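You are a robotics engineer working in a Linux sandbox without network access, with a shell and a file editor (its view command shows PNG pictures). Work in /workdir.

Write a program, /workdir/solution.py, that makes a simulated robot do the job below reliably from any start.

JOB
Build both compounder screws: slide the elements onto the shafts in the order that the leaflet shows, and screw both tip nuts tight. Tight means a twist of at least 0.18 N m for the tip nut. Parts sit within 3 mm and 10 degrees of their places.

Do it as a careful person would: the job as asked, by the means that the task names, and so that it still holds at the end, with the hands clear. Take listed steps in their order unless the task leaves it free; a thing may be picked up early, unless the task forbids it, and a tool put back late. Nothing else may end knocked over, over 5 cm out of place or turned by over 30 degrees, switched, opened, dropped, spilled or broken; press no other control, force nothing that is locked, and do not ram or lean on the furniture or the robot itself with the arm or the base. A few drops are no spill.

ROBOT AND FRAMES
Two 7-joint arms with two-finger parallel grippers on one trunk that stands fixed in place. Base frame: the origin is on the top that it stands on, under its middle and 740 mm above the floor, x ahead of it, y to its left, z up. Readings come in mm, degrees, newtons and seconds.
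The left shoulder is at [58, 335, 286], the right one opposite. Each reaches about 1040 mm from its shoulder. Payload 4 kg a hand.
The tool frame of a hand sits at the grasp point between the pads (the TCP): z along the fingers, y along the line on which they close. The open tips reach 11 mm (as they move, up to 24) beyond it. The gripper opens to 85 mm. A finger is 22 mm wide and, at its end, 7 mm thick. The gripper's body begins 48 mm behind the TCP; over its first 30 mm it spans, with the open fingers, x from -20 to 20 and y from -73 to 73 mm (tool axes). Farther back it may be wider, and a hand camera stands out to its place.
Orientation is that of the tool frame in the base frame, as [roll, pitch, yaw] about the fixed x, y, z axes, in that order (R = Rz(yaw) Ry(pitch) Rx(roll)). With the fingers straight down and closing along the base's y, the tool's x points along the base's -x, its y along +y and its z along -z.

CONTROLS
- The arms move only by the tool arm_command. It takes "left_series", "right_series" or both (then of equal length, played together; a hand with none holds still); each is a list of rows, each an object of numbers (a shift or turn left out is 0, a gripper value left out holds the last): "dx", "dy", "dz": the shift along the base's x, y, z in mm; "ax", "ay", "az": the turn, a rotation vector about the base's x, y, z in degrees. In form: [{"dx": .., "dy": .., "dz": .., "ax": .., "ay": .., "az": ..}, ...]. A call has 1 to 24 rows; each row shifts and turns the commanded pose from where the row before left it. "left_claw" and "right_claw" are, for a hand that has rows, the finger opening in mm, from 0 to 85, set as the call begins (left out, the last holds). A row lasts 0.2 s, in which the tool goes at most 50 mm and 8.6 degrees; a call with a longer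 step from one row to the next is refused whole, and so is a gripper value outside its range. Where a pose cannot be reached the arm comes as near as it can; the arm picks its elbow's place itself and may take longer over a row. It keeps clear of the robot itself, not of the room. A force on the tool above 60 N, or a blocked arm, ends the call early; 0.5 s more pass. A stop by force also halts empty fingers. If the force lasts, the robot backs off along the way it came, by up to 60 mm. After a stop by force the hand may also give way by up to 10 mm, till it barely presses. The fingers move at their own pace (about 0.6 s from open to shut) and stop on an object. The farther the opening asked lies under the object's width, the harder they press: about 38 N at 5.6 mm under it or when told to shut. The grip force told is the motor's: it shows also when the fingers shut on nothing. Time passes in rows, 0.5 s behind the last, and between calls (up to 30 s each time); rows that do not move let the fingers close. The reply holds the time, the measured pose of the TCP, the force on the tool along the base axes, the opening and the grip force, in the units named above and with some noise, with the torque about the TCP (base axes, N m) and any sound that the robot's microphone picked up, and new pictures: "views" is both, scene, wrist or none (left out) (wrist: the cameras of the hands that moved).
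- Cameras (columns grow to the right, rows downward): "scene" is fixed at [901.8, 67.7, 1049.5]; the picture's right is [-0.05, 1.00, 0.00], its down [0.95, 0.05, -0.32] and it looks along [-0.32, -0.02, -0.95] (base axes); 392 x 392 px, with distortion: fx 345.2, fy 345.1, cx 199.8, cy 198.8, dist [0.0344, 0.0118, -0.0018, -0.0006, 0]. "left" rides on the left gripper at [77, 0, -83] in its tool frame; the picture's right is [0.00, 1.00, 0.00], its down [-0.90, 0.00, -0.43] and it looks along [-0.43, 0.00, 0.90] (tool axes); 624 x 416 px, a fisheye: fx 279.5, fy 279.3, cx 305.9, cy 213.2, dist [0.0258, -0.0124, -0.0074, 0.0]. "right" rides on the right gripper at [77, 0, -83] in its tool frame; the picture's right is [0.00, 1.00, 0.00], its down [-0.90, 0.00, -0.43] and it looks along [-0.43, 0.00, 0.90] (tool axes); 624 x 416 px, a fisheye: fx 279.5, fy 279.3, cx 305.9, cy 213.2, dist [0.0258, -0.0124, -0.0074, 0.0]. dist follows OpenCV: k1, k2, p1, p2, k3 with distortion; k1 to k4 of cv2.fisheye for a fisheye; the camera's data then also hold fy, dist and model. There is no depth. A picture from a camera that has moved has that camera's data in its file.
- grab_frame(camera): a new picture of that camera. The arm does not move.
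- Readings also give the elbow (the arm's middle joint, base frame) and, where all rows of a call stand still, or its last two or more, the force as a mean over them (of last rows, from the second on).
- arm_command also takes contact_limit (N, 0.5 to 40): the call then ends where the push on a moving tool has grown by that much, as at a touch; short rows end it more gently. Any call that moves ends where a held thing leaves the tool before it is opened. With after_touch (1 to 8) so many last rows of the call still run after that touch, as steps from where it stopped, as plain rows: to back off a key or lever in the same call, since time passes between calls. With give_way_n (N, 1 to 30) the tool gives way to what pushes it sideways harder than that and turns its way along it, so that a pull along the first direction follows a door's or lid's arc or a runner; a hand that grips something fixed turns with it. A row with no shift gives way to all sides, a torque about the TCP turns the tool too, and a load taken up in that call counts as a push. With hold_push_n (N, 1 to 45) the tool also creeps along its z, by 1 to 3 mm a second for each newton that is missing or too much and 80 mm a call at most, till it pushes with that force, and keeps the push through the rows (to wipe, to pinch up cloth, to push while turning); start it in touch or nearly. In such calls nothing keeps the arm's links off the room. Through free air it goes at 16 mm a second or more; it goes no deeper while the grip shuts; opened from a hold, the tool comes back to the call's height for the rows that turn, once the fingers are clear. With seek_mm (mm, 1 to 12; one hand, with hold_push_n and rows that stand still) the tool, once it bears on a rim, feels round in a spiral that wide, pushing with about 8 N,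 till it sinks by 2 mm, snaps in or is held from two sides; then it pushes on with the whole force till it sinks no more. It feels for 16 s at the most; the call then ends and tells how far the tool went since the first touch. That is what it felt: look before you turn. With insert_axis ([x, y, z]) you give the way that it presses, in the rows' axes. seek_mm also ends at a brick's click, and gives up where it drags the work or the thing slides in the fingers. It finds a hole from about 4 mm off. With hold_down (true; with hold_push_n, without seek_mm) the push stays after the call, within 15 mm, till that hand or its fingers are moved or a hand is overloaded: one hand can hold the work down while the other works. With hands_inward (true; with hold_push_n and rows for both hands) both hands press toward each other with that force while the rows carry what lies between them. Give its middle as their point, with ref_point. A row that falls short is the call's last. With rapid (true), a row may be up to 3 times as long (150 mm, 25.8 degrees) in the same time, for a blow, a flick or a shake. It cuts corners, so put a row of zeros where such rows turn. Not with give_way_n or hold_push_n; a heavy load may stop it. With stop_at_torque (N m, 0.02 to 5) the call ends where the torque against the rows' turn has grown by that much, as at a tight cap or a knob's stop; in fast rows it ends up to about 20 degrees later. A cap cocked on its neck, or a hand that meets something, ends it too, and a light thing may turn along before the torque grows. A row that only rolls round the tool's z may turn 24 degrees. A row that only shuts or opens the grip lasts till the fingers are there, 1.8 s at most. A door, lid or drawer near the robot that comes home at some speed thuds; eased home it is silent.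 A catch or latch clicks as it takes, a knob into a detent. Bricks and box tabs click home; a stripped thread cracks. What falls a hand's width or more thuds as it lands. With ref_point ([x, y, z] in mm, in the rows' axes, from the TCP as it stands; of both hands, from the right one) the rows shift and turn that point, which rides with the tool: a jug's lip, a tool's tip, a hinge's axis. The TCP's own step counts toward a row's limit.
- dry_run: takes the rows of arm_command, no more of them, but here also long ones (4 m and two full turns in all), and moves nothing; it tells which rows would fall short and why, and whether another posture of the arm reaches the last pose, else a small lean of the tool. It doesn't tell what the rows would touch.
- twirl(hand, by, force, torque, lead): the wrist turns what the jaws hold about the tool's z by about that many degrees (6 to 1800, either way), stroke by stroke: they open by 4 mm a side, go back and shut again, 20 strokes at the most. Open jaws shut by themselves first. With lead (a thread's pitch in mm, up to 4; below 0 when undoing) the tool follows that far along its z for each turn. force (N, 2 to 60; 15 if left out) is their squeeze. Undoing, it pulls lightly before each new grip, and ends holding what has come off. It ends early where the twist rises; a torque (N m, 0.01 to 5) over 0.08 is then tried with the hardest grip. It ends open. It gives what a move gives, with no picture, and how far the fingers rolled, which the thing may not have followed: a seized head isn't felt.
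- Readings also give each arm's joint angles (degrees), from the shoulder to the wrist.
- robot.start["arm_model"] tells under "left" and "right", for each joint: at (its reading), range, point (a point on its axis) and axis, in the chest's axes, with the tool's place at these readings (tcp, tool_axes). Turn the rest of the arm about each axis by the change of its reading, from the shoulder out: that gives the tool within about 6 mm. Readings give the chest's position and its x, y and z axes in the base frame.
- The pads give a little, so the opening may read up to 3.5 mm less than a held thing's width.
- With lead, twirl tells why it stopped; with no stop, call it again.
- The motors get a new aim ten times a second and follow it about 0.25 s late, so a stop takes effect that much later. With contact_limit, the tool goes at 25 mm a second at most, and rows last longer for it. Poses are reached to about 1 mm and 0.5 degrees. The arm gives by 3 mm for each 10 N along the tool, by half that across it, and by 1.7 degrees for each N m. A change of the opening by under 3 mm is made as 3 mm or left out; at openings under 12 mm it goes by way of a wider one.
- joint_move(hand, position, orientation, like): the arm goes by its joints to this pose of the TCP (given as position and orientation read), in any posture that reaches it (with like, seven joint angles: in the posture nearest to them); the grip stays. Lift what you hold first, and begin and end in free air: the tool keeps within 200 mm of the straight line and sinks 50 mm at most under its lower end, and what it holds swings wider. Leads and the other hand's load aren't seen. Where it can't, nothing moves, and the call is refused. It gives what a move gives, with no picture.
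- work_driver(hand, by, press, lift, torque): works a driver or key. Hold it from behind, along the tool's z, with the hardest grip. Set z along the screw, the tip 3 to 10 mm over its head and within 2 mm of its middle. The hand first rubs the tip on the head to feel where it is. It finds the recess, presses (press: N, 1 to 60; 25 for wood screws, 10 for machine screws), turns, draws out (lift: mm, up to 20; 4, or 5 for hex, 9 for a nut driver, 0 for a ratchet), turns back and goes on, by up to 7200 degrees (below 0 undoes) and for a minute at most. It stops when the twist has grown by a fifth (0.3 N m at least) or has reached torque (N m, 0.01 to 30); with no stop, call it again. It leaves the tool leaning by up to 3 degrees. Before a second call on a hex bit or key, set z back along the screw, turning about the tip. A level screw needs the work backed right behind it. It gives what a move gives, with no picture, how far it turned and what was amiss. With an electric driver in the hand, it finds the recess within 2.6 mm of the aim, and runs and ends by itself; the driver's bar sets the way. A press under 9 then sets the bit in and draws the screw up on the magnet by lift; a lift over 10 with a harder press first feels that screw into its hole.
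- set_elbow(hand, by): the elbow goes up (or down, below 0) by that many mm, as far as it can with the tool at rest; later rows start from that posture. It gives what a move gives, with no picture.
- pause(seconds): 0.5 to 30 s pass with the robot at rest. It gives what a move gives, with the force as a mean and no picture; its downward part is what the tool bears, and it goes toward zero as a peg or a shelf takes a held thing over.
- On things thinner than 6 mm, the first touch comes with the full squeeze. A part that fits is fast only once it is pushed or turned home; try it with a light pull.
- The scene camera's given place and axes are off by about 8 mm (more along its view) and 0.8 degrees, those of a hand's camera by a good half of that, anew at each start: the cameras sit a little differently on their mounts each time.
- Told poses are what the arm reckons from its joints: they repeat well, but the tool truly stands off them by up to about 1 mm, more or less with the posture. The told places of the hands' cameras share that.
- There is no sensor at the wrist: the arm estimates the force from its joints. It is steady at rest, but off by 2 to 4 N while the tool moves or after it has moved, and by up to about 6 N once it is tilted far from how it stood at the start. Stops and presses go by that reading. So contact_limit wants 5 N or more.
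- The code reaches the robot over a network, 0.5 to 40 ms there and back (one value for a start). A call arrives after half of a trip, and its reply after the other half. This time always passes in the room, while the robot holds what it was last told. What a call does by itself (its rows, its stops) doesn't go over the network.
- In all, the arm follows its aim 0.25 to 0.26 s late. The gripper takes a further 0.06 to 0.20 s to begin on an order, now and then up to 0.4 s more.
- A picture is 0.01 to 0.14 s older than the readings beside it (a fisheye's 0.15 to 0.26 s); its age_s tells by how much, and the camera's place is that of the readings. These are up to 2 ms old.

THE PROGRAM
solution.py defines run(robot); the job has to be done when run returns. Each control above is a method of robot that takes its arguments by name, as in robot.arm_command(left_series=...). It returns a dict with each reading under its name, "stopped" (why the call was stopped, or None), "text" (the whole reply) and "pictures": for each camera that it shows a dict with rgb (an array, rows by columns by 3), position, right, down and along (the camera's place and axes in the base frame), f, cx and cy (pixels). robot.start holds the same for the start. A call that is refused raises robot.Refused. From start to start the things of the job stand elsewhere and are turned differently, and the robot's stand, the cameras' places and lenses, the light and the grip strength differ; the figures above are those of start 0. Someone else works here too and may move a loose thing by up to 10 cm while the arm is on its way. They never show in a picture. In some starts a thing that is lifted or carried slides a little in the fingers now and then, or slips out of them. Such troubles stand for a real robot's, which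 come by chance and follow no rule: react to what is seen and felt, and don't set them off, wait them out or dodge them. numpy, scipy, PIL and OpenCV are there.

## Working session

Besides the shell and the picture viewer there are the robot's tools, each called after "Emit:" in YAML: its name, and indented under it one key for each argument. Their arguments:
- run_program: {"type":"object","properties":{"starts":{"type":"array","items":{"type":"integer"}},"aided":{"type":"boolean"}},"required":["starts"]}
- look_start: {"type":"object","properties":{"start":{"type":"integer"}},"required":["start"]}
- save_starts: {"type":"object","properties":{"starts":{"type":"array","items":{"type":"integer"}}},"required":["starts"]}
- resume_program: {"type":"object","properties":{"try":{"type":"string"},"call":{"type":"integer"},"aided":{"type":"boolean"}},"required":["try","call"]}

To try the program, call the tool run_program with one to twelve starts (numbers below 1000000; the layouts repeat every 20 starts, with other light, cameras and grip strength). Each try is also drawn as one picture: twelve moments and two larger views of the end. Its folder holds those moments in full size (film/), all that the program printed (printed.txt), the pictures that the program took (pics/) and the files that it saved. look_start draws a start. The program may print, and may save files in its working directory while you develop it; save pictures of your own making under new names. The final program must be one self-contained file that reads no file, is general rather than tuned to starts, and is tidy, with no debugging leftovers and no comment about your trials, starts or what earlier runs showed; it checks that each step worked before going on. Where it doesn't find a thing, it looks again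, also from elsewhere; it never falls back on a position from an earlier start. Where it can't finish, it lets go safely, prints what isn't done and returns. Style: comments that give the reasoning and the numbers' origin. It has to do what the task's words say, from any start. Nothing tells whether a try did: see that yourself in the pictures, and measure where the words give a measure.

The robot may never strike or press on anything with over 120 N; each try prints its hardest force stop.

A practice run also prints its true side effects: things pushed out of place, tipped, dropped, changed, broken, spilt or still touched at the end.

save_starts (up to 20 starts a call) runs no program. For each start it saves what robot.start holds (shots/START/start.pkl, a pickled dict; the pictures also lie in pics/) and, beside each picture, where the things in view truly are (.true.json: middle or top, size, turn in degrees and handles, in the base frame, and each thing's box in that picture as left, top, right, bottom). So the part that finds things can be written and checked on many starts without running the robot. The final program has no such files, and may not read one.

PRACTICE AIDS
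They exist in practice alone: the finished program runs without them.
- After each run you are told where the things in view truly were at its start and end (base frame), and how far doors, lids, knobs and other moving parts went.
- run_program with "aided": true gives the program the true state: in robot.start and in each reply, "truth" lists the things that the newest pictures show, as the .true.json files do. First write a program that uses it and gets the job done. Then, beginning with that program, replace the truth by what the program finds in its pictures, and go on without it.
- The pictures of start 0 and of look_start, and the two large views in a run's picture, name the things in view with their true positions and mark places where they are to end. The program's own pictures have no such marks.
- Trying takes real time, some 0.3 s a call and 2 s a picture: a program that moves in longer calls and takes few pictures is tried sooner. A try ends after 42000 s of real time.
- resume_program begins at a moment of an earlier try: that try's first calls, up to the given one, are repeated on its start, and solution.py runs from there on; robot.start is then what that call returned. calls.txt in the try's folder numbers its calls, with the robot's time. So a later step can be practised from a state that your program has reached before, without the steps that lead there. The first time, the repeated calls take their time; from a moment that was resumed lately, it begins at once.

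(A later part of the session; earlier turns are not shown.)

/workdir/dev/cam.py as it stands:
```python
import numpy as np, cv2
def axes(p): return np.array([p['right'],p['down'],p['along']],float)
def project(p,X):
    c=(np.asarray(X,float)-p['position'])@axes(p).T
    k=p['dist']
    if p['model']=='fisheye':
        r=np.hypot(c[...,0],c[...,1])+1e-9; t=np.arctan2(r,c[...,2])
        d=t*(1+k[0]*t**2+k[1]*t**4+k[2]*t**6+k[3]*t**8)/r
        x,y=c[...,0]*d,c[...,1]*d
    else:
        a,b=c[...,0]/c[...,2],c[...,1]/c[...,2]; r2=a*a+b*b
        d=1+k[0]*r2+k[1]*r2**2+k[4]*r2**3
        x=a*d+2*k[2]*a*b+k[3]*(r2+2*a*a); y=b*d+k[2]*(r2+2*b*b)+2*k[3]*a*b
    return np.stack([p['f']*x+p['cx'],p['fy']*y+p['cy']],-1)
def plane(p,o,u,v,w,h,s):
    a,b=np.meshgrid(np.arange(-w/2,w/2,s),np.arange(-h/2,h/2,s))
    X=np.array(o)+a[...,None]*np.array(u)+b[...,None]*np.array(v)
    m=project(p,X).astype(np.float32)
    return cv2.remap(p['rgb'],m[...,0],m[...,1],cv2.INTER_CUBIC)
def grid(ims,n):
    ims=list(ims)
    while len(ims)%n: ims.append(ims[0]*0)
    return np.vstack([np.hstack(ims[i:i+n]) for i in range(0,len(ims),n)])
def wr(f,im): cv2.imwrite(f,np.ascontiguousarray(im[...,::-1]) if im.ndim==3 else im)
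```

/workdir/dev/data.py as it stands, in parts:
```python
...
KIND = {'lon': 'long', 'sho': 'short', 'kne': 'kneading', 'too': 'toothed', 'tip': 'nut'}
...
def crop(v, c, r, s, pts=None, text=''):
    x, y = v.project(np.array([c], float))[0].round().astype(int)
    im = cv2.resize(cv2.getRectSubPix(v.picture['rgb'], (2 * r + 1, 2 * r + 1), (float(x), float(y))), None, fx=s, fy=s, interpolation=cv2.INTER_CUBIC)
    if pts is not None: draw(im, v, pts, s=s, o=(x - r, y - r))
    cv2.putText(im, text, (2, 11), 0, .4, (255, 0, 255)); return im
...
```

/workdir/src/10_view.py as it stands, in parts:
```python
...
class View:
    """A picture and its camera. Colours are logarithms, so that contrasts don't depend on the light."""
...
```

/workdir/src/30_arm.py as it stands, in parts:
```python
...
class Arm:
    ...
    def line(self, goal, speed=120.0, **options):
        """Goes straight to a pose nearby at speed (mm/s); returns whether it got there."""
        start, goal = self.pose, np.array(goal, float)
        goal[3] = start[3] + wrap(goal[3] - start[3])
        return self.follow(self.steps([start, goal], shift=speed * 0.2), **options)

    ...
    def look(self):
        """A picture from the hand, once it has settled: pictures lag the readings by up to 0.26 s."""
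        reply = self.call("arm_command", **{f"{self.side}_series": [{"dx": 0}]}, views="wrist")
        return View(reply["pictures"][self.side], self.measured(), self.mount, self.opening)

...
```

```bash
cd /workdir && ls runs/013_start421 && grep -n "nut" runs/013_start421/printed.txt | cut -c1-260 | head -60
```

```text
calls.txt
film
film.png
pics
printed.txt
solution.py
views.pkl
3:   parts (long[602.5, 137.3, 0.0, 107.3]/0.51/0 long[661.3, 335.1, 4.0, 44.6]/0.50/0 short[569.5, 281.2, 4.0, 102.4]/0.43/0 kneading[601.2, 375.2, 0.0, 58.8]/0.48/0 toothed[840.6, 297.2, 4.0, 119.8]/0.44/0 toothed[763.2, 209.6, 4.0, 95.0]/0.42/0 nut[717.7, 3
5:   parts (long[192.8, -135.0, 4.0, 68.9]/0.64/0 long[295.7, -49.6, 4.0, 132.2]/0.57/0 long[602.5, 137.3, 0.0, 107.3]/0.51/0 long[661.3, 335.1, 4.0, 44.6]/0.50/0 short[136.9, -83.2, 0.0, 114.3]/0.55/0 short[322.9, -179.1, 4.0, 134.6]/0.55/0 short[332.4, -93.4
101:   parts (short[136.9, -83.2, 0.0, 114.3]/0.55/0 short[569.2, 281.0, 4.0, 102.0]/0.45/0 toothed[840.2, 297.2, 4.0, 118.8]/0.43/0 toothed[764.9, 210.2, 4.0, 96.9]/0.40/0 nut[441.3, -197.9, 0.0, 11.2]/0.25/0 nut[277.6, -309.7, 4.0, 146.2]/0.15/0 nut[578.6, 2
131:   parts (short[134.3, -86.4, 0.0, 113.5]/0.52/0 short[569.2, 281.0, 4.0, 102.0]/0.45/0 nut[441.3, -197.9, 0.0, 11.2]/0.25/0 nut[277.6, -309.7, 4.0, 146.2]/0.15/0 nut[224.8, -256.7, 4.0, 11.2]/0.14/0) trays ([282.5, -148.9, 0.0, 44.8] [714.0, 281.7, 0.0, 4
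151:   parts (short[570.0, 281.0, 4.0, 101.4]/0.43/0 nut[441.3, -197.9, 0.0, 11.2]/0.25/0 nut[277.6, -309.7, 4.0, 146.2]/0.15/0 nut[224.8, -256.7, 4.0, 11.2]/0.14/0) trays ([282.4, -148.0, 0.0, 45.2] [714.2, 282.2, 0.0, 45.1]) stand [592.0, -17.5, 0.0, -37.8] 
163:624 choose (nut (0 1)) -> <l nut[441.3, -197.9, 0.0, 11.2]/0.25/0 az310 t0 l4 s0 f90>
164:627 check (nut[441.1, -197.2, 0.0, 11.2]/0.25/0 (v) (12 12 0 90)) -> None
165:630 check (nut[440.9, -197.1, 0.0, 11.2]/0.25/0 (v v) (1.50 1.50 0 5)) -> None
167:634 pick (<l nut[440.9, -197.1, 0.0, 11.2]/0.25/0 az310 t0 l4 s0 f90> (0 1)) -> <l nut[440.9, -197.1, 0.0, 11.2]/0.25/0 az310 t0 l4 s0 f90>
168:636 carry (<l nut[440.9, -197.1, 0.0, 11.2]/0.25/0 az310 t0 l4 s0 f90>) -> [553.0, 13.1, 177.0]
186:697 thread (<l nut[440.9, -197.1, 0.0, 11.2]/0.25/0 az310 t0 l4 s0 f90> [553.0, 13.1, 177.0]) RAISED Setback('the nut part does not go over the stud')
187:Trying again: the nut part does not go over the stud.
189:698 set_down (<l nut[440.9, -197.1, 0.0, 11.2]/0.25/1 az310 t0 l4 s0 f90>) RAISED Lost('the part slipped out of the fingers')
191:   parts (nut[277.6, -309.7, 4.0, 146.2]/0.15/0 nut[224.8, -256.7, 4.0, 11.2]/0.14/0 nut[735.6, -124.2, 0.0, 112.5]/0.11/0) trays ([282.4, -149.3, 0.0, 45.1] [714.1, 282.6, 0.0, 45.2]) stand [592.9, -17.8, 0.0, -37.7] leaf [375.5, 215.1, 0.0, -49.9] 8.0 ['
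192:716 seek (nut [554.6, 10.9, 242.5]) -> None
193:716 choose (nut (0 1)) -> <l nut[224.8, -256.7, 4.0, 11.2]/0.14/0 az220 t30 l4 s0 f90>
194:728 check (nut[219.0, -264.6, 4.0, 11.2]/0.14/0 (v) (12 12 0 90)) -> None
195:734 check (nut[219.0, -264.6, 4.0, 11.2]/0.14/0 (v v) (1.50 1.50 0 5)) RAISED Lost('the nut part is not where it was seen')
196:734 pick (<l nut[219.0, -264.6, 4.0, 11.2]/0.14/0 az220 t30 l4 s0 f90> (0 1)) RAISED Lost('the nut part is not where it was seen')
197:Trying again: the nut part is not where it was seen.
199:   parts (nut[278.5, -312.6, 4.0, 112.5]/0.18/0 nut[735.6, -124.2, 0.0, 112.5]/0.11/0) trays ([282.7, -148.5, 0.0, 44.8] [714.1, 282.6, 0.0, 45.2]) stand [592.9, -17.8, 0.0, -37.7] leaf [375.5, 215.1, 0.0, -49.9] 8.0 ['[-0.3, -1.8, 0.7, -0.1, -0.5, 0.0]', 
201:   parts (nut[278.5, -312.6, 4.0, 112.5]/0.18/0 nut[122.0, -156.9, 4.0, 33.8]/0.14/0 nut[85.0, -501.9, 0.0, 22.5]/0.11/0) trays ([282.7, -148.5, 0.0, 44.9] [714.1, 282.6, 0.0, 45.2]) stand [592.9, -17.8, 0.0, -37.7] leaf [375.5, 215.1, 0.0, -49.9] 8.0 ['[-
202:786 seek (nut [219.0, -264.6, 4.0]) -> None
203:786 choose (nut (0 1)) -> <r nut[85.0, -501.9, 0.0, 22.5]/0.11/0 az260 t-30 l4 s0 f90>
204:803 check (nut[74.0, -513.0, 0.0, 22.5]/0.11/0 (v) (12 12 0 90)) -> None
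205:806 check (nut[74.0, -513.0, 0.0, 22.5]/0.11/0 (v v) (1.50 1.50 0 5)) RAISED Lost('the nut part is not where it was seen')
206:806 pick (<r nut[74.0, -513.0, 0.0, 22.5]/0.11/0 az260 t-30 l4 s0 f90> (0 1)) RAISED Lost('the nut part is not where it was seen')
207:Trying again: the nut part is not where it was seen.
209:   parts (nut[278.5, -312.6, 4.0, 112.5]/0.18/0 nut[56.7, -506.3, 0.0, 157.5]/0.16/0 nut[122.0, -156.9, 4.0, 33.8]/0.14/0) trays ([282.7, -148.5, 0.0, 44.9] [714.1, 282.6, 0.0, 45.2]) stand [592.9, -17.8, 0.0, -37.7] leaf [375.5, 215.1, 0.0, -49.9] 8.0 ['[
210:828 seek (nut [74.0, -513.0, 0.0]) -> None
211:828 choose (nut (0 1)) -> <r nut[56.7, -506.3, 0.0, 157.5]/0.16/0 az280 t-30 l4 s1 f180>
212:839 check (nut[50.4, -507.6, 0.0, 157.5]/0.16/0 (v) (12 12 0 90)) -> None
213:841 check (nut[50.4, -507.6, 0.0, 157.5]/0.16/0 (v v) (1.50 1.50 0 5)) RAISED Lost('the nut part is not where it was seen')
214:841 pick (<r nut[50.4, -507.6, 0.0, 157.5]/0.16/0 az280 t-30 l4 s1 f180> (0 1)) RAISED Lost('the nut part is not where it was seen')
215:Trying again: the nut part is not where it was seen.
217:   parts (nut[278.5, -312.6, 4.0, 112.5]/0.18/0 nut[1.2, -536.4, 0.0, 78.8]/0.15/0 nut[122.0, -156.9, 4.0, 33.8]/0.14/0) trays ([282.7, -148.5, 0.0, 44.9] [714.1, 282.6, 0.0, 45.2]) stand [592.9, -17.8, 0.0, -37.7] leaf [375.5, 215.1, 0.0, -49.9] 8.0 ['[-0
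218:861 seek (nut [50.4, -507.6, 0.0]) -> None
219:861 choose (nut (0 1)) -> <r nut[1.2, -536.4, 0.0, 78.8]/0.15/0 az280 t-30 l4 s1 f90>
220:868 check (nut[4.1, -537.2, 0.0, 78.8]/0.15/0 (v) (12 12 0 90)) -> None
221:870 check (nut[4.1, -537.2, 0.0, 78.8]/0.15/0 (v v) (1.50 1.50 0 5)) RAISED Lost('the nut part is not where it was seen')
222:870 pick (<r nut[4.1, -537.2, 0.0, 78.8]/0.15/0 az280 t-30 l4 s1 f90> (0 1)) RAISED Lost('the nut part is not where it was seen')
223:Trying again: the nut part is not where it was seen.
225:   parts (nut[278.5, -312.6, 4.0, 112.5]/0.18/0 nut[-141.9, -347.2, 0.0, 0.0]/0.15/0 nut[27.9, -556.7, 0.0, 67.5]/0.15/0) trays ([282.7, -148.5, 0.0, 44.9] [714.1, 282.6, 0.0, 45.2]) stand [592.9, -17.8, 0.0, -37.7] leaf [375.5, 215.1, 0.0, -49.9] 8.0 ['[-
226:888 seek (nut [4.1, -537.2, 0.0]) -> None
227:888 choose (nut (0 1)) -> <r nut[27.9, -556.7, 0.0, 67.5]/0.15/0 az30 t10 l4 s0 f90>
228:893 check (nut[34.1, -544.7, 0.0, 67.5]/0.15/0 (v) (12 12 0 90)) -> None
229:899 check (nut[34.1, -544.7, 0.0, 67.5]/0.15/0 (v v) (1.50 1.50 0 5)) RAISED Lost('the nut part is not where it was seen')
230:899 pick (<r nut[34.1, -544.7, 0.0, 67.5]/0.15/0 az30 t10 l4 s0 f90> (0 1)) RAISED Lost('the nut part is not where it was seen')
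231:Trying again: the nut part is not where it was seen.
233:   parts (nut[33.8, -488.1, 0.0, 11.2]/0.21/0 nut[278.5, -312.6, 4.0, 112.5]/0.18/0 nut[20.9, -522.2, 0.0, 56.2]/0.16/0) trays ([282.7, -148.5, 0.0, 44.9] [714.1, 282.6, 0.0, 45.2]) stand [592.9, -17.8, 0.0, -37.7] leaf [375.5, 215.1, 0.0, -49.9] 8.0 ['[-0
234:918 seek (nut [34.1, -544.7, 0.0]) -> None
235:918 choose (nut (0 1)) -> <r nut[20.9, -522.2, 0.0, 56.2]/0.16/0 az250 t-30 l4 s1 f90>
236:926 check (nut[32.9, -523.1, 0.0, 56.2]/0.16/0 (v) (12 12 0 90)) -> None
237:928 check (nut[32.0, -523.0, 0.0, 56.2]/0.16/0 (v v) (1.50 1.50 0 5)) -> None
239:932 pick (<r nut[32.0, -523.0, 0.0, 56.2]/0.16/0 az250 t-30 l4 s1 f90> (0 1)) RAISED Lost('the nut part is not where it was seen')
240:Trying again: the nut part is not where it was seen.
242:   parts (nut[278.5, -312.6, 4.0, 112.5]/0.18/0 nut[45.2, -509.5, 0.0, 157.5]/0.13/0 nut[-2.9, -536.7, 0.0, 45.0]/0.13/0) trays ([282.7, -148.5, 0.0, 44.9] [714.1, 282.6, 0.0, 45.2]) stand [592.9, -17.8, 0.0, -37.7] leaf [375.5, 215.1, 0.0, -49.9] 8.0 ['[-
243:950 seek (nut [32.0, -523.0, 0.0]) -> None
244:950 choose (nut (0 1)) -> <r nut[-2.9, -536.7, 0.0, 45.0]/0.13/0 az250 t-30 l4 s1 f90>
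245:960 check (nut[-1.6, -536.1, 0.0, 45.0]/0.13/0 (v) (12 12 0 90)) -> None
```

```bash
cd /workdir && sed -n 163,190p runs/013_start421/printed.txt | cut -c1-250; echo; sed -n 3p runs/013_start421/printed.txt | cut -c200-700; sed -n 5p runs/013_start421/printed.txt | cut -c500-900; tail -8 runs/013_start421/printed.txt | cut -c1-200
```

```text
624 choose (nut (0 1)) -> <l nut[441.3, -197.9, 0.0, 11.2]/0.25/0 az310 t0 l4 s0 f90>
627 check (nut[441.1, -197.2, 0.0, 11.2]/0.25/0 (v) (12 12 0 90)) -> None
630 check (nut[440.9, -197.1, 0.0, 11.2]/0.25/0 (v v) (1.50 1.50 0 5)) -> None
    . 632 l arm_c [441.1, -196.5, 26.0] F [-0.3, -0.8, 1.3] q [55, 62, 2, 56, -2, 62, -3] w 38.9  
634 pick (<l nut[440.9, -197.1, 0.0, 11.2]/0.25/0 az310 t0 l4 s0 f90> (0 1)) -> <l nut[440.9, -197.1, 0.0, 11.2]/0.25/0 az310 t0 l4 s0 f90>
636 carry (<l nut[440.9, -197.1, 0.0, 11.2]/0.25/0 az310 t0 l4 s0 f90>) -> [553.0, 13.1, 177.0]
    . 640 l arm_c [552.5, 12.8, 202.3] F [-0.7, 0.1, 0.5] q [38, 42, 12, 64, -8, 75, -18] w 26.5  12 (left hand): the force on the tool changed by as much as was asked 
    . 644 l arm_c [553.5, 12.6, 201.8] F [-2.6, -1.3, 2.2] q [38, 43, 12, 63, -9, 75, -18] w 26.5  7 (left hand): the force on the tool changed by as much as was asked; 
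    . 647 l arm_c [554.8, 15.4, 206.1] F [-0.4, -0.3, 1.8] q [38, 42, 12, 63, -8, 75, -18] w 26.5  5 (left hand): the force on the tool changed by as much as was asked; 
    . 651 l arm_c [552.3, 12.8, 201.6] F [0.2, -1.8, 2.3] q [38, 42, 12, 64, -8, 74, -18] w 26.5  11 (left hand): the force on the tool changed by as much as was asked 
    . 654 l arm_c [551.9, 12.9, 202.3] F [1.2, -1.6, 1.0] q [38, 42, 12, 64, -8, 75, -19] w 26.5  8 (left hand): the force on the tool changed by as much as was asked; 
    . 658 l arm_c [551.7, 12.8, 202.7] F [-0.4, 0.8, 0.3] q [38, 42, 12, 64, -8, 75, -18] w 26.5  8 (left hand): the force on the tool changed by as much as was asked; 
    . 662 l arm_c [552.8, 12.6, 202.2] F [-0.9, 0.5, 0.6] q [38, 43, 12, 63, -8, 75, -19] w 26.5  9 (left hand): the force on the tool changed by as much as was asked; 
    . 665 l arm_c [556.6, 13.0, 206.0] F [0.4, 0.7, -0.9] q [38, 43, 11, 62, -8, 76, -18] w 26.5  6 (left hand): the force on the tool changed by as much as was asked; 
    . 669 l arm_c [554.3, 13.1, 203.6] F [-0.3, -3.4, -0.1] q [38, 42, 11, 64, -8, 75, -18] w 26.5  9 (left hand): the force on the tool changed by as much as was asked; 
    . 672 l arm_c [553.9, 16.6, 206.2] F [0.3, -0.3, 1.3] q [38, 42, 11, 64, -8, 75, -18] w 26.5  7 (left hand): the force on the tool changed by as much as was asked; 
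    . 676 l arm_c [553.2, 14.7, 205.9] F [0.2, -2.0, 0.4] q [38, 42, 11, 64, -8, 75, -18] w 26.5  9 (left hand): the force on the tool changed by as much as was asked; 
    . 679 l arm_c [550.1, 15.8, 206.8] F [-1.3, 0.1, 0.8] q [38, 42, 11, 64, -8, 75, -19] w 26.5  6 (left hand): the force on the tool changed by as much as was asked; 
    . 683 l arm_c [551.2, 12.8, 206.6] F [-1.3, 0.4, 2.8] q [38, 42, 11, 63, -8, 75, -19] w 26.5  8 (left hand): the force on the tool changed by as much as was asked; 
    . 686 l arm_c [550.3, 11.6, 206.5] F [0.1, -1.3, 2.5] q [38, 42, 11, 64, -7, 75, -19] w 26.5  8 (left hand): the force on the tool changed by as much as was asked; 
    . 690 l arm_c [552.7, 12.9, 201.4] F [0.5, 1.2, 1.7] q [38, 42, 11, 64, -7, 74, -19] w 26.5  10 (left hand): the force on the tool changed by as much as was asked 
    . 693 l arm_c [553.6, 9.0, 206.0] F [-0.5, -0.8, 1.7] q [38, 43, 11, 62, -8, 75, -19] w 26.5  6 (left hand): the force on the tool changed by as much as was asked; 
    . 697 l arm_c [554.9, 12.5, 201.2] F [-0.9, -1.1, 0.8] q [38, 43, 10, 63, -7, 75, -19] w 26.5  10 (left hand): the force on the tool changed by as much as was asked 
697 thread (<l nut[440.9, -197.1, 0.0, 11.2]/0.25/0 az310 t0 l4 s0 f90> [553.0, 13.1, 177.0]) RAISED Setback('the nut part does not go over the stud')
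Trying again: the nut part does not go over the stud.
    NOTE 698 l arm_c [554.6, 10.9, 242.5] F [-0.3, -1.0, 0.5] q [38, 41, 11, 58, -7, 81, -19] w 18.9  2 (left hand): the held thing left the tool; the commanded pose is no 
698 set_down (<l nut[440.9, -197.1, 0.0, 11.2]/0.25/1 az310 t0 l4 s0 f90>) RAISED Lost('the part slipped out of the fingers')
716 scan ((v v v v) [554.6, 10.9, 0.0] 200) -> None

0.44/0 toothed[763.2, 209.6, 4.0, 95.0]/0.42/0 nut[717.7, 318.6, 4.0, 101.2]/0.13/0 nut[709.3, 118.7, 4.0, 78.8]/0.13/0 nut[667.5, 159.4, 4.0, 11.2]/0.09/0) trays ([295.5, -153.8, 0.0, 45.7] [714.2, 281.8, 0.0, 45.1]) stand [606.2, -18.8, 0.0, -37.4] leaf [375.5, 215.1, 0.0, -49.9] 8.0 ['[-0.3, -1.8, 0.7, -0.1, -0.5, 0.0]', '[0.0, 0.0, 0.0, 0.0, 0.0, 0.0]']
, 0.0, 11.2]/0.25/0 nut[277.6, -309.7, 4.0, 146.2]/0.15/0 nut[717.7, 318.6, 4.0, 101.2]/0.13/0) trays ([282.6, -148.7, 0.0, 44.8] [714.2, 281.8, 0.0, 45.1]) stand [593.8, -16.8, 0.0, -37.9] leaf [375.5, 215.1, 0.0, -49.9] 8.0 ['[-0.3, -1.8, 0.7, -0.1, -0.5, 0.0]', '[4.7, 1.0, -8.1, 0.4, -0.6, 0.0]']
Giving up: too many tries with a nut part.
Shaft 1: NOT done, it lacks nut.
Shaft 2: NOT done, it lacks nut.
cpu 236 sim 1520 pics 174



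                                                                                                                                                                                                        
```

```bash
cd /workdir && grep -n "nut\[" runs/013_start463/printed.txt | sed 's/long\[[^ ]* [^ ]* [^ ]* [^ ]* //g; s/short\[[^ ]* [^ ]* [^ ]* [^ ]* //g' | cut -c1-330 | head -24; for s in 400 442; do grep -n -A12 "choose (nut" runs/013_start$s/printed.txt | cut -c1-220; done; cat dev/data.py
```

```text
3:   parts (kneading[717.2, 392.4, 4.0, 46.2]/0.47/0 toothed[896.5, 321.2, 0.0, 104.0]/0.45/0 toothed[779.6, 207.0, 4.0, 30.6]/0.45/0 nut[734.2, 152.0, 4.0, 11.2]/0.20/0 nut[719.5, 443.8, 4.0, 168.8]/0.11/0) trays ([293.0, -155.3, 0.0, 41.0] [714.0, 282.8, 0.0, 45.4]) stand [542.5, -60.0, 0.0, -23.6] leaf [397.2, 238.0, 0.0, -54
5:   parts (kneading[349.0, -121.9, 4.0, 132.2]/0.55/0 kneading[717.2, 392.4, 4.0, 46.2]/0.47/0 toothed[896.5, 321.2, 0.0, 104.0]/0.45/0 toothed[779.6, 207.0, 4.0, 30.6]/0.45/0 nut[734.2, 152.0, 4.0, 11.2]/0.20/0 nut[305.2, -334.1, 0.0, 168.8]/0.19/0 nut[471.8, -50.8, 16.0, 135.0]/0.12/0) trays ([296.0, -152.5, 0.0, 40.7] [714.0
137:510 choose (nut (0 1)) -> <l nut[305.2, -334.1, 0.0, 168.8]/0.19/0 az310 t10 l4 s0 f180>
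138:514 check (nut[305.4, -332.1, 0.0, 168.8]/0.19/0 (v) (12 12 0 90)) -> None
139:516 check (nut[305.6, -331.9, 0.0, 168.8]/0.19/0 (v v) (1.50 1.50 0 5)) -> None
141:522 pick (<l nut[305.6, -331.9, 0.0, 168.8]/0.19/0 az310 t10 l4 s0 f180> (0 1)) -> <l nut[305.6, -331.9, 0.0, 168.8]/0.19/0 az310 t10 l4 s0 f180>
142:525 carry (<l nut[305.6, -331.9, 0.0, 168.8]/0.19/0 az310 t10 l4 s0 f180>) -> [499.0, -39.4, 177.0]
144:530 thread (<l nut[305.6, -331.9, 0.0, 168.8]/0.19/0 az310 t10 l4 s0 f180> [499.0, -39.4, 177.0]) -> [499.0, -39.4, 177.0]
151:885 tighten (<l nut[305.6, -331.9, 0.0, 168.8]/0.19/0 az310 t10 l4 s0 f180> [499.0, -39.4, 177.0]) RAISED Stuck('the nut is not seated and tight after 10.5 turns')
137:539 choose (nut (0 1)) -> <l nut[497.5, -142.8, 0.0, 33.8]/0.21/0 az350 t10 l4 s0 f0>
138-543 check (nut[498.6, -142.5, 0.0, 33.8]/0.21/0 (v) (12 12 0 90)) -> None
139-545 check (nut[498.5, -142.5, 0.0, 33.8]/0.21/0 (v v) (1.50 1.50 0 5)) -> None
140-    . 548 l arm_c [497.0, -142.7, 27.6] F [-0.8, -1.2, 1.7] q [58, 57, 16, 71, -10, 46, -34] w 39.2  
141-550 pick (<l nut[498.5, -142.5, 0.0, 33.8]/0.21/0 az350 t10 l4 s0 f0> (0 1)) -> <l nut[498.5, -142.5, 0.0, 33.8]/0.21/0 az350 t10 l4 s0 f0>
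142-554 carry (<l nut[498.5, -142.5, 0.0, 33.8]/0.21/0 az350 t10 l4 s0 f0>) -> [545.2, -11.7, 177.0]
143-    . 557 l arm_c [543.9, -10.9, 200.2] F [-1.6, 1.4, 1.7] q [39, 36, 8, 76, -7, 58, 13] w 26.9  
144-557 thread (<l nut[498.5, -142.5, 0.0, 33.8]/0.21/0 az350 t10 l4 s0 f0> [545.2, -11.7, 177.0]) -> [545.2, -11.7, 177.0]
145-    . 564 l arm_c [546.2, -11.8, 196.7] F [0.1, 0.3, -0.1] q [40, 44, 10, 62, -7, 75, 10] w 39.5  
146-    NOTE 627 l twirl [545.2, -11.9, 193.2] F [-1.9, 1.9, -0.3] q [18, 49, -40, 62, 30, 78, 157] w 40.3  {'fingers rolled': 890.0, 'strokes': 6}
147-    NOTE 699 l twirl [545.0, -11.6, 190.5] F [-0.2, 1.4, -1.2] q [16, 50, -43, 63, 33, 77, 156] w 40.3  {'fingers rolled': 900.0, 'strokes': 6}
148-    NOTE 750 l twirl [545.2, -11.9, 190.2] F [-0.4, 0.5, -0.6] q [31, 44, -9, 64, 6, 72, 16] w 40.3 the twist at the wrist rose to the torque asked for {'fingers rolled': 370.0, 'strokes': 5}
149-754 tighten (<l nut[498.5, -142.5, 0.0, 33.8]/0.21/0 az350 t10 l4 s0 f0> [545.2, -11.7, 177.0]) -> None
150:754 choose (nut (1)) -> <l nut[724.1, 178.9, 4.0, 11.2]/0.19/0 az320 t10 l4 s1 f0>
151-758 check (nut[724.3, 179.5, 4.0, 11.2]/0.19/0 (v) (12 12 0 90)) -> None
152-760 check (nut[723.7, 179.1, 4.0, 11.2]/0.19/0 (v v) (1.50 1.50 0 5)) -> None
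153-    . 762 l arm_c [721.6, 181.1, 30.3] F [1.1, -0.7, 1.2] q [8, 60, -6, 62, 1, 50, 29] w 40.3  
154-764 pick (<l nut[723.7, 179.1, 4.0, 11.2]/0.19/0 az320 t10 l4 s1 f0> (1)) -> <l nut[723.7, 179.1, 4.0, 11.2]/0.19/0 az320 t10 l4 s1 f0>
155-767 carry (<l nut[723.7, 179.1, 4.0, 11.2]/0.19/0 az320 t10 l4 s1 f0>) -> [644.9, -8.4, 177.0]
156-    . 771 l arm_c [643.1, -6.7, 199.7] F [0.0, 1.6, 0.2] q [25, 48, -8, 53, 3, 69, 19] w 26.3  12 (left hand): the force on the tool changed by as much as was asked 
157-771 thread (<l nut[723.7, 179.1, 4.0, 11.2]/0.19/0 az320 t10 l4 s1 f0> [644.9, -8.4, 177.0]) -> [644.9, -8.4, 177.0]
158-    . 779 l arm_c [646.1, -8.4, 196.7] F [1.9, -1.5, 0.6] q [29, 60, -2, 29, 2, 91, 0] w 38.9  
159-    NOTE 843 l twirl [644.1, -9.1, 194.7] F [1.0, -0.1, -0.5] q [26, 62, -22, 28, 20, 93, 154] w 40.3  {'fingers rolled': 880.0, 'strokes': 6}
160-    NOTE 915 l twirl [645.0, -8.7, 191.5] F [-1.0, 0.0, -1.0] q [25, 60, -23, 31, 20, 90, 155] w 40.3  {'fingers rolled': 900.0, 'strokes': 6}
161-    NOTE 963 l twirl [644.5, -8.9, 190.5] F [-2.4, 0.3, -1.2] q [30, 60, -2, 30, 2, 91, 9] w 40.3 the twist at the wrist rose to the torque asked for {'fingers rolled': 373.0, 'strokes': 5}
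162-967 tighten (<l nut[723.7, 179.1, 4.0, 11.2]/0.19/0 az320 t10 l4 s1 f0> [644.9, -8.4, 177.0]) -> None
136:494 choose (nut (0 1)) -> <l nut[688.6, 338.9, 4.0, 11.2]/0.19/0 az30 t0 l4 s1 f180>
137-498 check (nut[688.0, 337.9, 4.0, 11.2]/0.19/0 (v) (12 12 0 90)) -> None
138-500 check (nut[688.1, 338.2, 4.0, 11.2]/0.19/0 (v v) (1.50 1.50 0 5)) -> None
139-    . 502 l arm_c [687.7, 337.8, 30.7] F [-0.1, 0.2, -0.2] q [4, 59, 10, 63, -10, 59, -23] w 38.9  
140-505 pick (<l nut[688.1, 338.2, 4.0, 11.2]/0.19/0 az30 t0 l4 s1 f180> (0 1)) -> <l nut[688.1, 338.2, 4.0, 11.2]/0.19/0 az30 t0 l4 s1 f180>
141-510 carry (<l nut[688.1, 338.2, 4.0, 11.2]/0.19/0 az30 t0 l4 s1 f180>) -> [457.4, 150.3, 177.0]
142-    . 514 l arm_c [457.1, 150.8, 199.1] F [-0.4, 1.0, -0.9] q [4, 26, -29, 97, 14, 60, 76] w 26.9  12 (left hand): the force on the tool changed by as much as was asked 
143-514 thread (<l nut[688.1, 338.2, 4.0, 11.2]/0.19/0 az30 t0 l4 s1 f180> [457.4, 150.3, 177.0]) -> [457.4, 150.3, 177.0]
144-    . 523 l arm_c [458.6, 151.1, 196.6] F [0.5, 0.6, -0.9] q [16, 24, -11, 97, 5, 59, -9] w 38.9  
145-    NOTE 586 l twirl [456.8, 150.1, 193.9] F [0.6, 0.1, -0.6] q [-12, 36, -58, 97, 34, 66, 144] w 40.9  {'fingers rolled': 900.0, 'strokes': 6}
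146-    NOTE 657 l twirl [457.9, 149.6, 192.4] F [-0.2, 0.1, -1.4] q [-12, 36, -58, 98, 34, 65, 145] w 40.9  {'fingers rolled': 900.0, 'strokes': 6}
147-    NOTE 698 l twirl [456.4, 150.1, 191.4] F [0.3, 1.6, -0.9] q [-9, 33, -51, 98, 29, 62, 118] w 40.0 the twist at the wrist rose to the torque asked for {'fingers rolled': 376.0, 'strokes': 4}
148-705 tighten (<l nut[688.1, 338.2, 4.0, 11.2]/0.19/0 az30 t0 l4 s1 f180> [457.4, 150.3, 177.0]) -> None
149:705 choose (nut (0)) -> <l nut[282.0, -349.8, 0.0, 168.8]/0.16/0 az280 t10 l4 s0 f270>
150-712 check (nut[282.7, -349.0, 0.0, 168.8]/0.16/0 (v) (12 12 0 90)) -> None
151-714 check (nut[282.7, -348.8, 0.0, 168.8]/0.16/0 (v v) (1.50 1.50 0 5)) -> None
152-    . 716 l arm_c [282.2, -347.8, 27.3] F [0.9, 0.2, 0.0] q [69, 64, -5, 52, 4, 54, 7] w 40.0  
153-719 pick (<l nut[282.7, -348.8, 0.0, 168.8]/0.16/0 az280 t10 l4 s0 f270> (0)) -> <l nut[282.7, -348.8, 0.0, 168.8]/0.16/0 az280 t10 l4 s0 f270>
154-726 carry (<l nut[282.7, -348.8, 0.0, 168.8]/0.16/0 az280 t10 l4 s0 f270>) -> [390.8, 75.4, 177.0]
155-    . 730 l arm_c [390.3, 74.4, 199.7] F [0.0, 0.6, -0.1] q [50, 24, 8, 98, 7, 62, -116] w 26.9  12 (left hand): the force on the tool changed by as much as was asked 
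156-730 thread (<l nut[282.7, -348.8, 0.0, 168.8]/0.16/0 az280 t10 l4 s0 f270> [390.8, 75.4, 177.0]) -> [390.8, 75.4, 177.0]
157-    . 739 l arm_c [390.4, 75.5, 197.4] F [-0.8, 0.9, -0.1] q [31, 22, -9, 101, 4, 58, -1] w 38.9  
158-    NOTE 803 l twirl [390.4, 75.6, 194.7] F [0.7, -0.2, -1.3] q [-4, 38, -67, 100, 38, 68, 146] w 40.9  {'fingers rolled': 900.0, 'strokes': 6}
159-    NOTE 874 l twirl [391.2, 74.7, 193.7] F [0.1, -0.1, -1.3] q [-3, 38, -66, 100, 38, 68, 146] w 40.9  {'fingers rolled': 900.0, 'strokes': 6}
160-    NOTE 914 l twirl [390.4, 75.5, 192.4] F [0.8, 0.9, -1.3] q [0, 34, -58, 101, 32, 63, 111] w 40.9 the twist at the wrist rose to the torque asked for {'fingers rolled': 373.0, 'strokes': 4}
161-921 tighten (<l nut[282.7, -348.8, 0.0, 168.8]/0.16/0 az280 t10 l4 s0 f270> [390.8, 75.4, 177.0]) -> None
import pickle, glob, os, sys, time, json, warnings
sys.path.insert(0, '/workdir/dev')
from cam import grid, wr, plane
for f in sorted(glob.glob('/workdir/src/*.py')): exec(compile(open(f).read(), f, 'exec'))
np.set_printoptions(precision=2, suppress=True, linewidth=200)
RUNS = [os.path.dirname(f)[14:] for f in sorted(glob.glob('/workdir/runs/0*/log.pkl')) if f[14:17] in ('009', '010', '012') and os.path.getsize(f) > 2e7]
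def log(run): return pickle.load(open(glob.glob(f'/workdir/runs/{run}/log.pkl')[0], 'rb'))
KIND = {'lon': 'long', 'sho': 'short', 'kne': 'kneading', 'too': 'toothed', 'tip': 'nut'}
MOUNTS = pickle.load(open('/workdir/dev/mounts.pkl', 'rb')) if os.path.exists('/workdir/dev/mounts.pkl') else {}
def view(p, run=None): return View(p, p['tool'], MOUNTS.get((run, p['cam']), np.zeros(6)).copy(), p['width'])
def things(L, word):
    out = {}
    for p in L:
        for t in p['truth']:
            if word in t['name']: out.setdefault(t['name'], t)
    return list(out.values())
def parts(p): return [(KIND[t['name'][:3]], np.array([*t['centre'][:2], t['foot_top_z'][0], t['yaw']]), t['tilt']) for t in p['truth'] if t['name'][:3] in KIND]
def draw(im, v, pts, col=(255, 0, 0), s=1, o=(0, 0)):
    for x, y in v.project(np.asarray(pts, float).reshape(-1, 3)): cv2.circle(im, (int(round((x - o[0] + .5) * s - .5)), int(round((y - o[1] + .5) * s - .5))), 1 if s > 2 else 0, col, -1)
def crop(v, c, r, s, pts=None, text=''):
    x, y = v.project(np.array([c], float))[0].round().astype(int)
    im = cv2.resize(cv2.getRectSubPix(v.picture['rgb'], (2 * r + 1, 2 * r + 1), (float(x), float(y))), None, fx=s, fy=s, interpolation=cv2.INTER_CUBIC)
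    if pts is not None: draw(im, v, pts, s=s, o=(x - r, y - r))
    cv2.putText(im, text, (2, 11), 0, .4, (255, 0, 255)); return im
CAL = {k: v for i in '01' for k, v in pickle.load(open(f'/workdir/dev/cal{i}.pkl', 'rb')).items()}
def cview(p, run): return View(p, p['tool'], CAL[run, p['cam']], p['width'])
warnings.simplefilter('ignore')
```

```bash
cd /workdir && sed -n 137,156p runs/013_start463/printed.txt | cut -c1-250; cat > dev/t_13.py <<'E'
from data import *
def views(run): return pickle.load(open(f'/workdir/runs/{run}/views.pkl','rb'))
for run in ('013_start421','013_start463','013_start400'):
    L = views(run); print(run)
    for p in L:
        if p['t'] > 500 and p['t']<780:
            n = [t for t in p['truth'] if t['name'][:3]=='tip']
            print(round(p['t']), p['cam'], p['tag'], p['tool'][0].round(1), [(np.round(t['centre'],1).tolist(), t['foot_top_z'], t['tilt']) for t in n])
E
cd dev && python t_13.py | cut -c1-220 | grep -v "look_round" | tail -70
```

```text
510 choose (nut (0 1)) -> <l nut[305.2, -334.1, 0.0, 168.8]/0.19/0 az310 t10 l4 s0 f180>
514 check (nut[305.4, -332.1, 0.0, 168.8]/0.19/0 (v) (12 12 0 90)) -> None
516 check (nut[305.6, -331.9, 0.0, 168.8]/0.19/0 (v v) (1.50 1.50 0 5)) -> None
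    . 519 l arm_c [303.7, -330.2, 27.2] F [-0.1, -0.4, 0.7] q [69, 63, -5, 54, 10, 54, -26] w 38.9  
522 pick (<l nut[305.6, -331.9, 0.0, 168.8]/0.19/0 az310 t10 l4 s0 f180> (0 1)) -> <l nut[305.6, -331.9, 0.0, 168.8]/0.19/0 az310 t10 l4 s0 f180>
525 carry (<l nut[305.6, -331.9, 0.0, 168.8]/0.19/0 az310 t10 l4 s0 f180>) -> [499.0, -39.4, 177.0]
    . 530 l arm_c [497.4, -37.2, 199.4] F [-1.4, -1.0, 0.6] q [30, 35, -12, 80, 4, 57, 20] w 26.4  12 (left hand): the force on the tool changed by as much as was asked 
530 thread (<l nut[305.6, -331.9, 0.0, 168.8]/0.19/0 az310 t10 l4 s0 f180> [499.0, -39.4, 177.0]) -> [499.0, -39.4, 177.0]
    . 537 l arm_c [498.8, -40.0, 196.6] F [-0.1, -1.1, 0.4] q [37, 41, -6, 67, 4, 72, -3] w 38.9  
    NOTE 601 l twirl [498.9, -39.1, 192.8] F [-0.6, -0.6, 0.0] q [19, 49, -48, 67, 35, 78, 158] w 40.9  {'fingers rolled': 900.0, 'strokes': 6}
    NOTE 672 l twirl [498.5, -39.1, 189.1] F [0.1, -0.2, 0.3] q [19, 49, -48, 67, 35, 77, 158] w 40.9  {'fingers rolled': 900.0, 'strokes': 6}
    NOTE 742 l twirl [498.6, -38.1, 190.1] F [0.6, -1.0, -0.7] q [30, 43, -21, 68, 15, 72, 53] w 40.3  {'fingers rolled': 603.0, 'strokes': 6}
    NOTE 810 l twirl [500.0, -39.8, 189.9] F [0.0, -0.8, -0.8] q [18, 49, -48, 67, 36, 77, 160] w 40.9  {'fingers rolled': 660.0, 'strokes': 7}
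    NOTE 877 l twirl [498.5, -38.9, 190.9] F [0.4, -1.0, 0.1] q [18, 49, -49, 68, 36, 76, 159] w 40.9  {'fingers rolled': 720.0, 'strokes': 5}
885 tighten (<l nut[305.6, -331.9, 0.0, 168.8]/0.19/0 az310 t10 l4 s0 f180> [499.0, -39.4, 177.0]) RAISED Stuck('the nut is not seated and tight after 10.5 turns')
Giving up: the nut is not seated and tight after 10.5 turns.
Shaft 1: NOT done, it lacks nut.
Shaft 2: NOT done, it lacks nut.
cpu 75 sim 889 pics 57

013_start421
531 left pick [ 171.2 -106.9   86.4] [([718.0, 319.0, 18.0], [4.0, 31.0], 0), ([441.0, -198.0, 14.0], [0.0, 27.0], 0)]
533 left pick [136.6 -87.5  58.4] [([718.0, 319.0, 18.0], [4.0, 31.0], 0), ([441.0, -198.0, 14.0], [0.0, 27.0], 0)]
546 left carry [587.2 -47.5 236.5] [([718.0, 319.0, 18.0], [4.0, 31.0], 0), ([441.0, -198.0, 14.0], [0.0, 27.0], 0)]
562 left pick [568.8 236.2  96. ] [([718.0, 319.0, 18.0], [4.0, 31.0], 0), ([441.0, -198.0, 14.0], [0.0, 27.0], 0)]
565 left pick [568.7 278.4  69.5] [([718.0, 319.0, 18.0], [4.0, 31.0], 0), ([441.0, -198.0, 14.0], [0.0, 27.0], 0)]
600 left pick [559.6 220.6  96.2] [([718.0, 319.0, 18.0], [4.0, 31.0], 0), ([441.0, -198.0, 14.0], [0.0, 27.0], 0)]
602 left pick [569.4 279.7  67.9] [([718.0, 319.0, 18.0], [4.0, 31.0], 0), ([441.0, -198.0, 14.0], [0.0, 27.0], 0)]
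611 left carry [519.4  65.3 241.3] [([718.0, 319.0, 18.0], [4.0, 31.0], 0), ([441.0, -198.0, 14.0], [0.0, 27.0], 0)]
627 left pick [ 391.5 -138.3   93.4] [([718.0, 319.0, 18.0], [4.0, 31.0], 0), ([441.0, -198.0, 14.0], [0.0, 27.0], 0)]
630 left pick [ 440.7 -195.8   65.2] [([718.0, 319.0, 18.0], [4.0, 31.0], 0), ([441.0, -198.0, 14.0], [0.0, 27.0], 0)]
636 left carry [477.9  25.9 233.1] [([718.0, 319.0, 18.0], [4.0, 31.0], 0), ([479.0, 26.0, 217.0], [203.0, 230.0], 1)]
728 left pick [ 268.9 -220.2   99.6] [([718.0, 319.0, 18.0], [4.0, 31.0], 0), ([553.0, 13.0, 186.0], [172.0, 199.0], 0)]
734 left pick [ 216.9 -261.    72.4] [([718.0, 319.0, 18.0], [4.0, 31.0], 0), ([553.0, 13.0, 186.0], [172.0, 199.0], 0)]
013_start463
514 left pick [ 265.5 -286.    94.7] [([733.0, 152.0, 18.0], [4.0, 31.0], 0), ([306.0, -333.0, 14.0], [0.0, 27.0], 0)]
516 left pick [ 304.  -330.    66.1] [([733.0, 152.0, 18.0], [4.0, 31.0], 0), ([306.0, -333.0, 14.0], [0.0, 27.0], 0)]
525 left carry [469.1  14.9 233.9] [([733.0, 152.0, 18.0], [4.0, 31.0], 0), ([471.0, 12.0, 221.0], [207.0, 234.0], 0)]
534 left tighten [440.1   9.4 241.6] [([733.0, 152.0, 18.0], [4.0, 31.0], 0), ([499.0, -39.0, 186.0], [172.0, 199.0], 0)]
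013_start400
502 left carry [477.3 -49.  233.6] [([724.0, 179.0, 18.0], [4.0, 31.0], 0), ([498.0, -143.0, 14.0], [0.0, 27.0], 0)]
517 left pick [ 245.6 -263.6   86.4] [([724.0, 179.0, 18.0], [4.0, 31.0], 0), ([498.0, -143.0, 14.0], [0.0, 27.0], 0)]
519 left pick [ 266.1 -319.9   57.8] [([724.0, 179.0, 18.0], [4.0, 31.0], 0), ([498.0, -143.0, 14.0], [0.0, 27.0], 0)]
528 left carry [585.3   3.1 235.6] [([724.0, 179.0, 18.0], [4.0, 31.0], 0), ([498.0, -143.0, 14.0], [0.0, 27.0], 0)]
543 left pick [ 436.8 -132.3   95.3] [([724.0, 179.0, 18.0], [4.0, 31.0], 0), ([498.0, -143.0, 14.0], [0.0, 27.0], 0)]
545 left pick [ 496.9 -142.9   67.4] [([724.0, 179.0, 18.0], [4.0, 31.0], 0), ([498.0, -143.0, 14.0], [0.0, 27.0], 0)]
554 left carry [500.1  28.5 234.7] [([724.0, 179.0, 18.0], [4.0, 31.0], 0), ([501.0, 27.0, 221.0], [207.0, 234.0], 0)]
561 left tighten [486.6  37.5 242.1] [([724.0, 179.0, 18.0], [4.0, 31.0], 0), ([545.0, -12.0, 186.0], [172.0, 199.0], 0)]
758 left pick [676.6 218.9  98. ] [([724.0, 179.0, 18.0], [4.0, 31.0], 0), ([545.0, -12.0, 178.0], [165.0, 192.0], 0)]
760 left pick [722.7 181.1  70.4] [([724.0, 179.0, 18.0], [4.0, 31.0], 0), ([545.0, -12.0, 178.0], [165.0, 192.0], 0)]
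767 left carry [604.7  38.2 234.5] [([606.0, 36.0, 221.0], [207.0, 234.0], 0), ([545.0, -12.0, 178.0], [165.0, 192.0], 0)]
776 left tighten [578.5  29.7 241.9] [([645.0, -9.0, 186.0], [172.0, 199.0], 0), ([545.0, -12.0, 178.0], [165.0, 192.0], 0)]
```

```bash
cd /workdir && cat >> dev/data.py <<'E'
def pics(run): return pickle.load(open(glob.glob(f'/workdir/runs/{run}/views.pkl')[0], 'rb'))
def pview(p): return View(p, p['tool'], p['mount'], p['width'])
E
cat dev/cam.py | head -40; cat > dev/t_13.py <<'E'
from data import *
L = pics('013_start421')
def best(c, t0, t1, n=4):
    out = []
    for p in L:
        if t0 <= p['t'] <= t1:
            v = pview(p); px = v.project(np.array([c], float))[0]
            if 40 < px[0] < 584 and 40 < px[1] < 380: out.append(crop(v, c, 40, 3, text=f'{c} {p["t"]:.0f}'))
    return (out + [np.zeros((243,243,3),np.uint8)]*n)[:n]
ims = best([718,319,15],0,60)+best([441,-198,15],40,120)+best([278,-312,15],735,790)+best([224,-257,15],725,790)+best([33,-520,15],900,935)
wr('/workdir/v/a.png', grid(ims, 4))
E
cd dev && python t_13.py | tail
```

```text
import numpy as np, cv2
def axes(p): return np.array([p['right'],p['down'],p['along']],float)
def project(p,X):
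    c=(np.asarray(X,float)-p['position'])@axes(p).T
    k=p['dist']
    if p['model']=='fisheye':
        r=np.hypot(c[...,0],c[...,1])+1e-9; t=np.arctan2(r,c[...,2])
        d=t*(1+k[0]*t**2+k[1]*t**4+k[2]*t**6+k[3]*t**8)/r
        x,y=c[...,0]*d,c[...,1]*d
    else:
        a,b=c[...,0]/c[...,2],c[...,1]/c[...,2]; r2=a*a+b*b
        d=1+k[0]*r2+k[1]*r2**2+k[4]*r2**3
        x=a*d+2*k[2]*a*b+k[3]*(r2+2*a*a); y=b*d+k[2]*(r2+2*b*b)+2*k[3]*a*b
    return np.stack([p['f']*x+p['cx'],p['fy']*y+p['cy']],-1)
def plane(p,o,u,v,w,h,s):
    a,b=np.meshgrid(np.arange(-w/2,w/2,s),np.arange(-h/2,h/2,s))
    X=np.array(o)+a[...,None]*np.array(u)+b[...,None]*np.array(v)
    m=project(p,X).astype(np.float32)
    return cv2.remap(p['rgb'],m[...,0],m[...,1],cv2.INTER_CUBIC)
def grid(ims,n):
    ims=list(ims)
    while len(ims)%n: ims.append(ims[0]*0)
    return np.vstack([np.hstack(ims[i:i+n]) for i in range(0,len(ims),n)])
def wr(f,im): cv2.imwrite(f,np.ascontiguousarray(im[...,::-1]) if im.ndim==3 else im)
```

View /workdir/v/a.png

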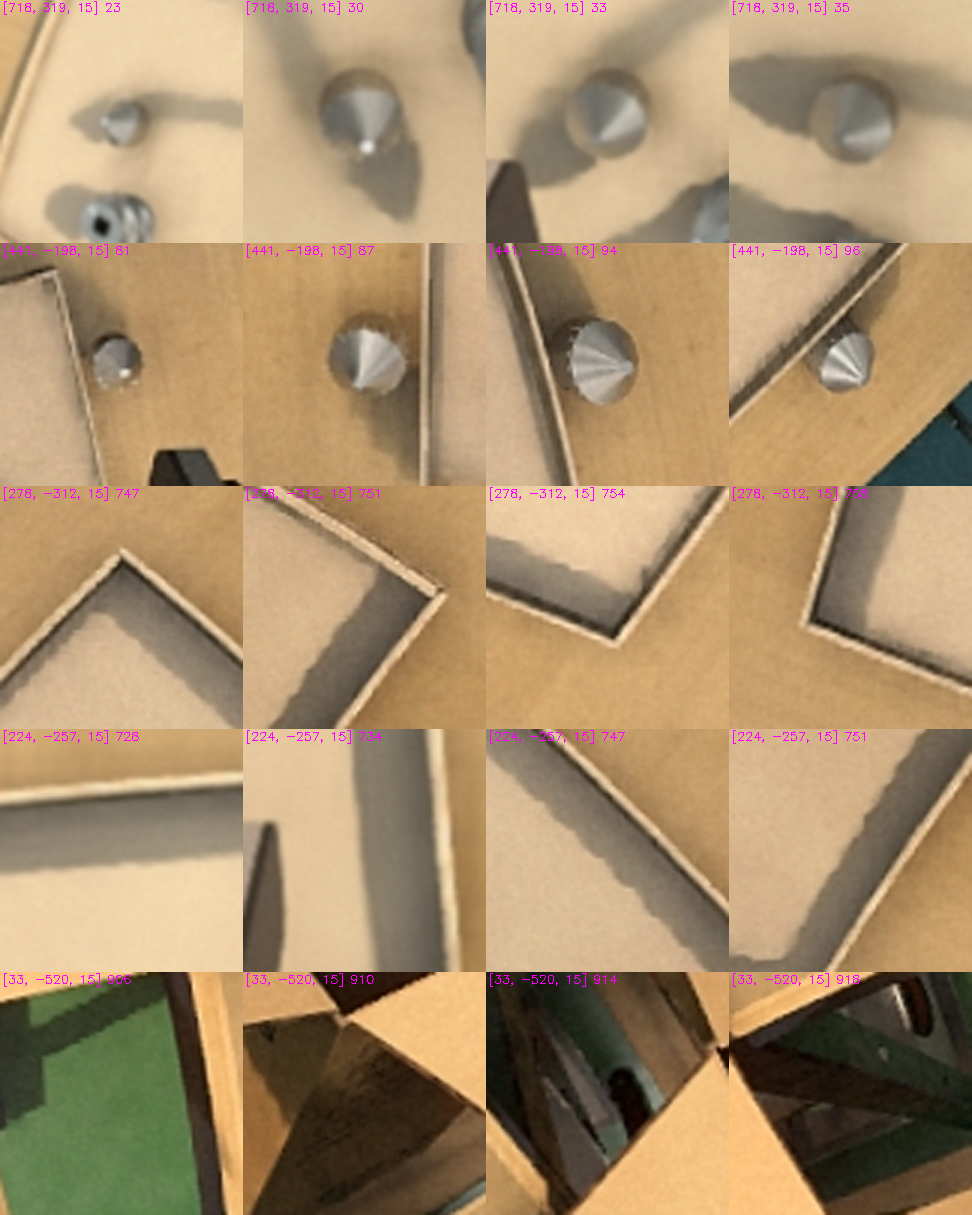

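```bash
cd /workdir && ls shots/0 shots/0/pics && cat > dev/t_13.py <<'E'
from data import *
ims=[]
for s in (0,1,3,7,12,18):
    st = pickle.load(open(f'/workdir/shots/{s}/start.pkl','rb')); p = st['pictures']['scene']
    im = plane(p, (500,0,0), (0,1,0), (1,0,0), 1600, 1400, 3.2)
    for x in range(-200,1201,200): cv2.putText(im, str(x), (0,int((x+200)/3.2)), 0, .35, (0,0,255)); cv2.line(im,(0,int((x+200)/3.2)),(500,int((x+200)/3.2)),(0,0,255))
    for y in range(-800,801,200): cv2.putText(im, str(y), (int((y+800)/3.2),430), 0, .35, (0,0,255)); cv2.line(im,(int((y+800)/3.2),0),(int((y+800)/3.2),440),(0,0,255))
    ims.append(im)
wr('/workdir/v/a.png', grid(ims, 3))
P=[]
for s in range(20):
    T = {}
    for f in glob.glob(f'/workdir/shots/{s}/pics/*.true.json'):
        j = json.load(open(f)); j = j if isinstance(j, list) else j.get('things', j)
        for t in j: T[t['name']] = t
    P += [t['centre'][:2] for t in T.values() if t['name'][:3] in KIND]
    print(s, [(n[:14], t.get('centre') or t.get('top')) for n,t in T.items() if n[:3] not in KIND and not any(w in n for w in ('tray','leaf','stand','shaft'))])
P=np.array(P); print(P.min(0), P.max(0))
E
cd dev && python t_13.py | cut -c1-250 | tail -22
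```

```text
shots/0:
pics
start.pkl

shots/0/pics:
000_left.json
000_left.png
000_left.true.json
000_right.json
000_right.png
000_right.true.json
000_scene.json
000_scene.png
000_scene.true.json
0 []
1 []
2 []
3 []
4 []
5 []
6 []
7 []
8 []
9 []
10 []
11 []
12 []
13 []
14 []
15 []
16 []
17 []
18 []
19 []
[ 123. -487.] [925. 522.]
```

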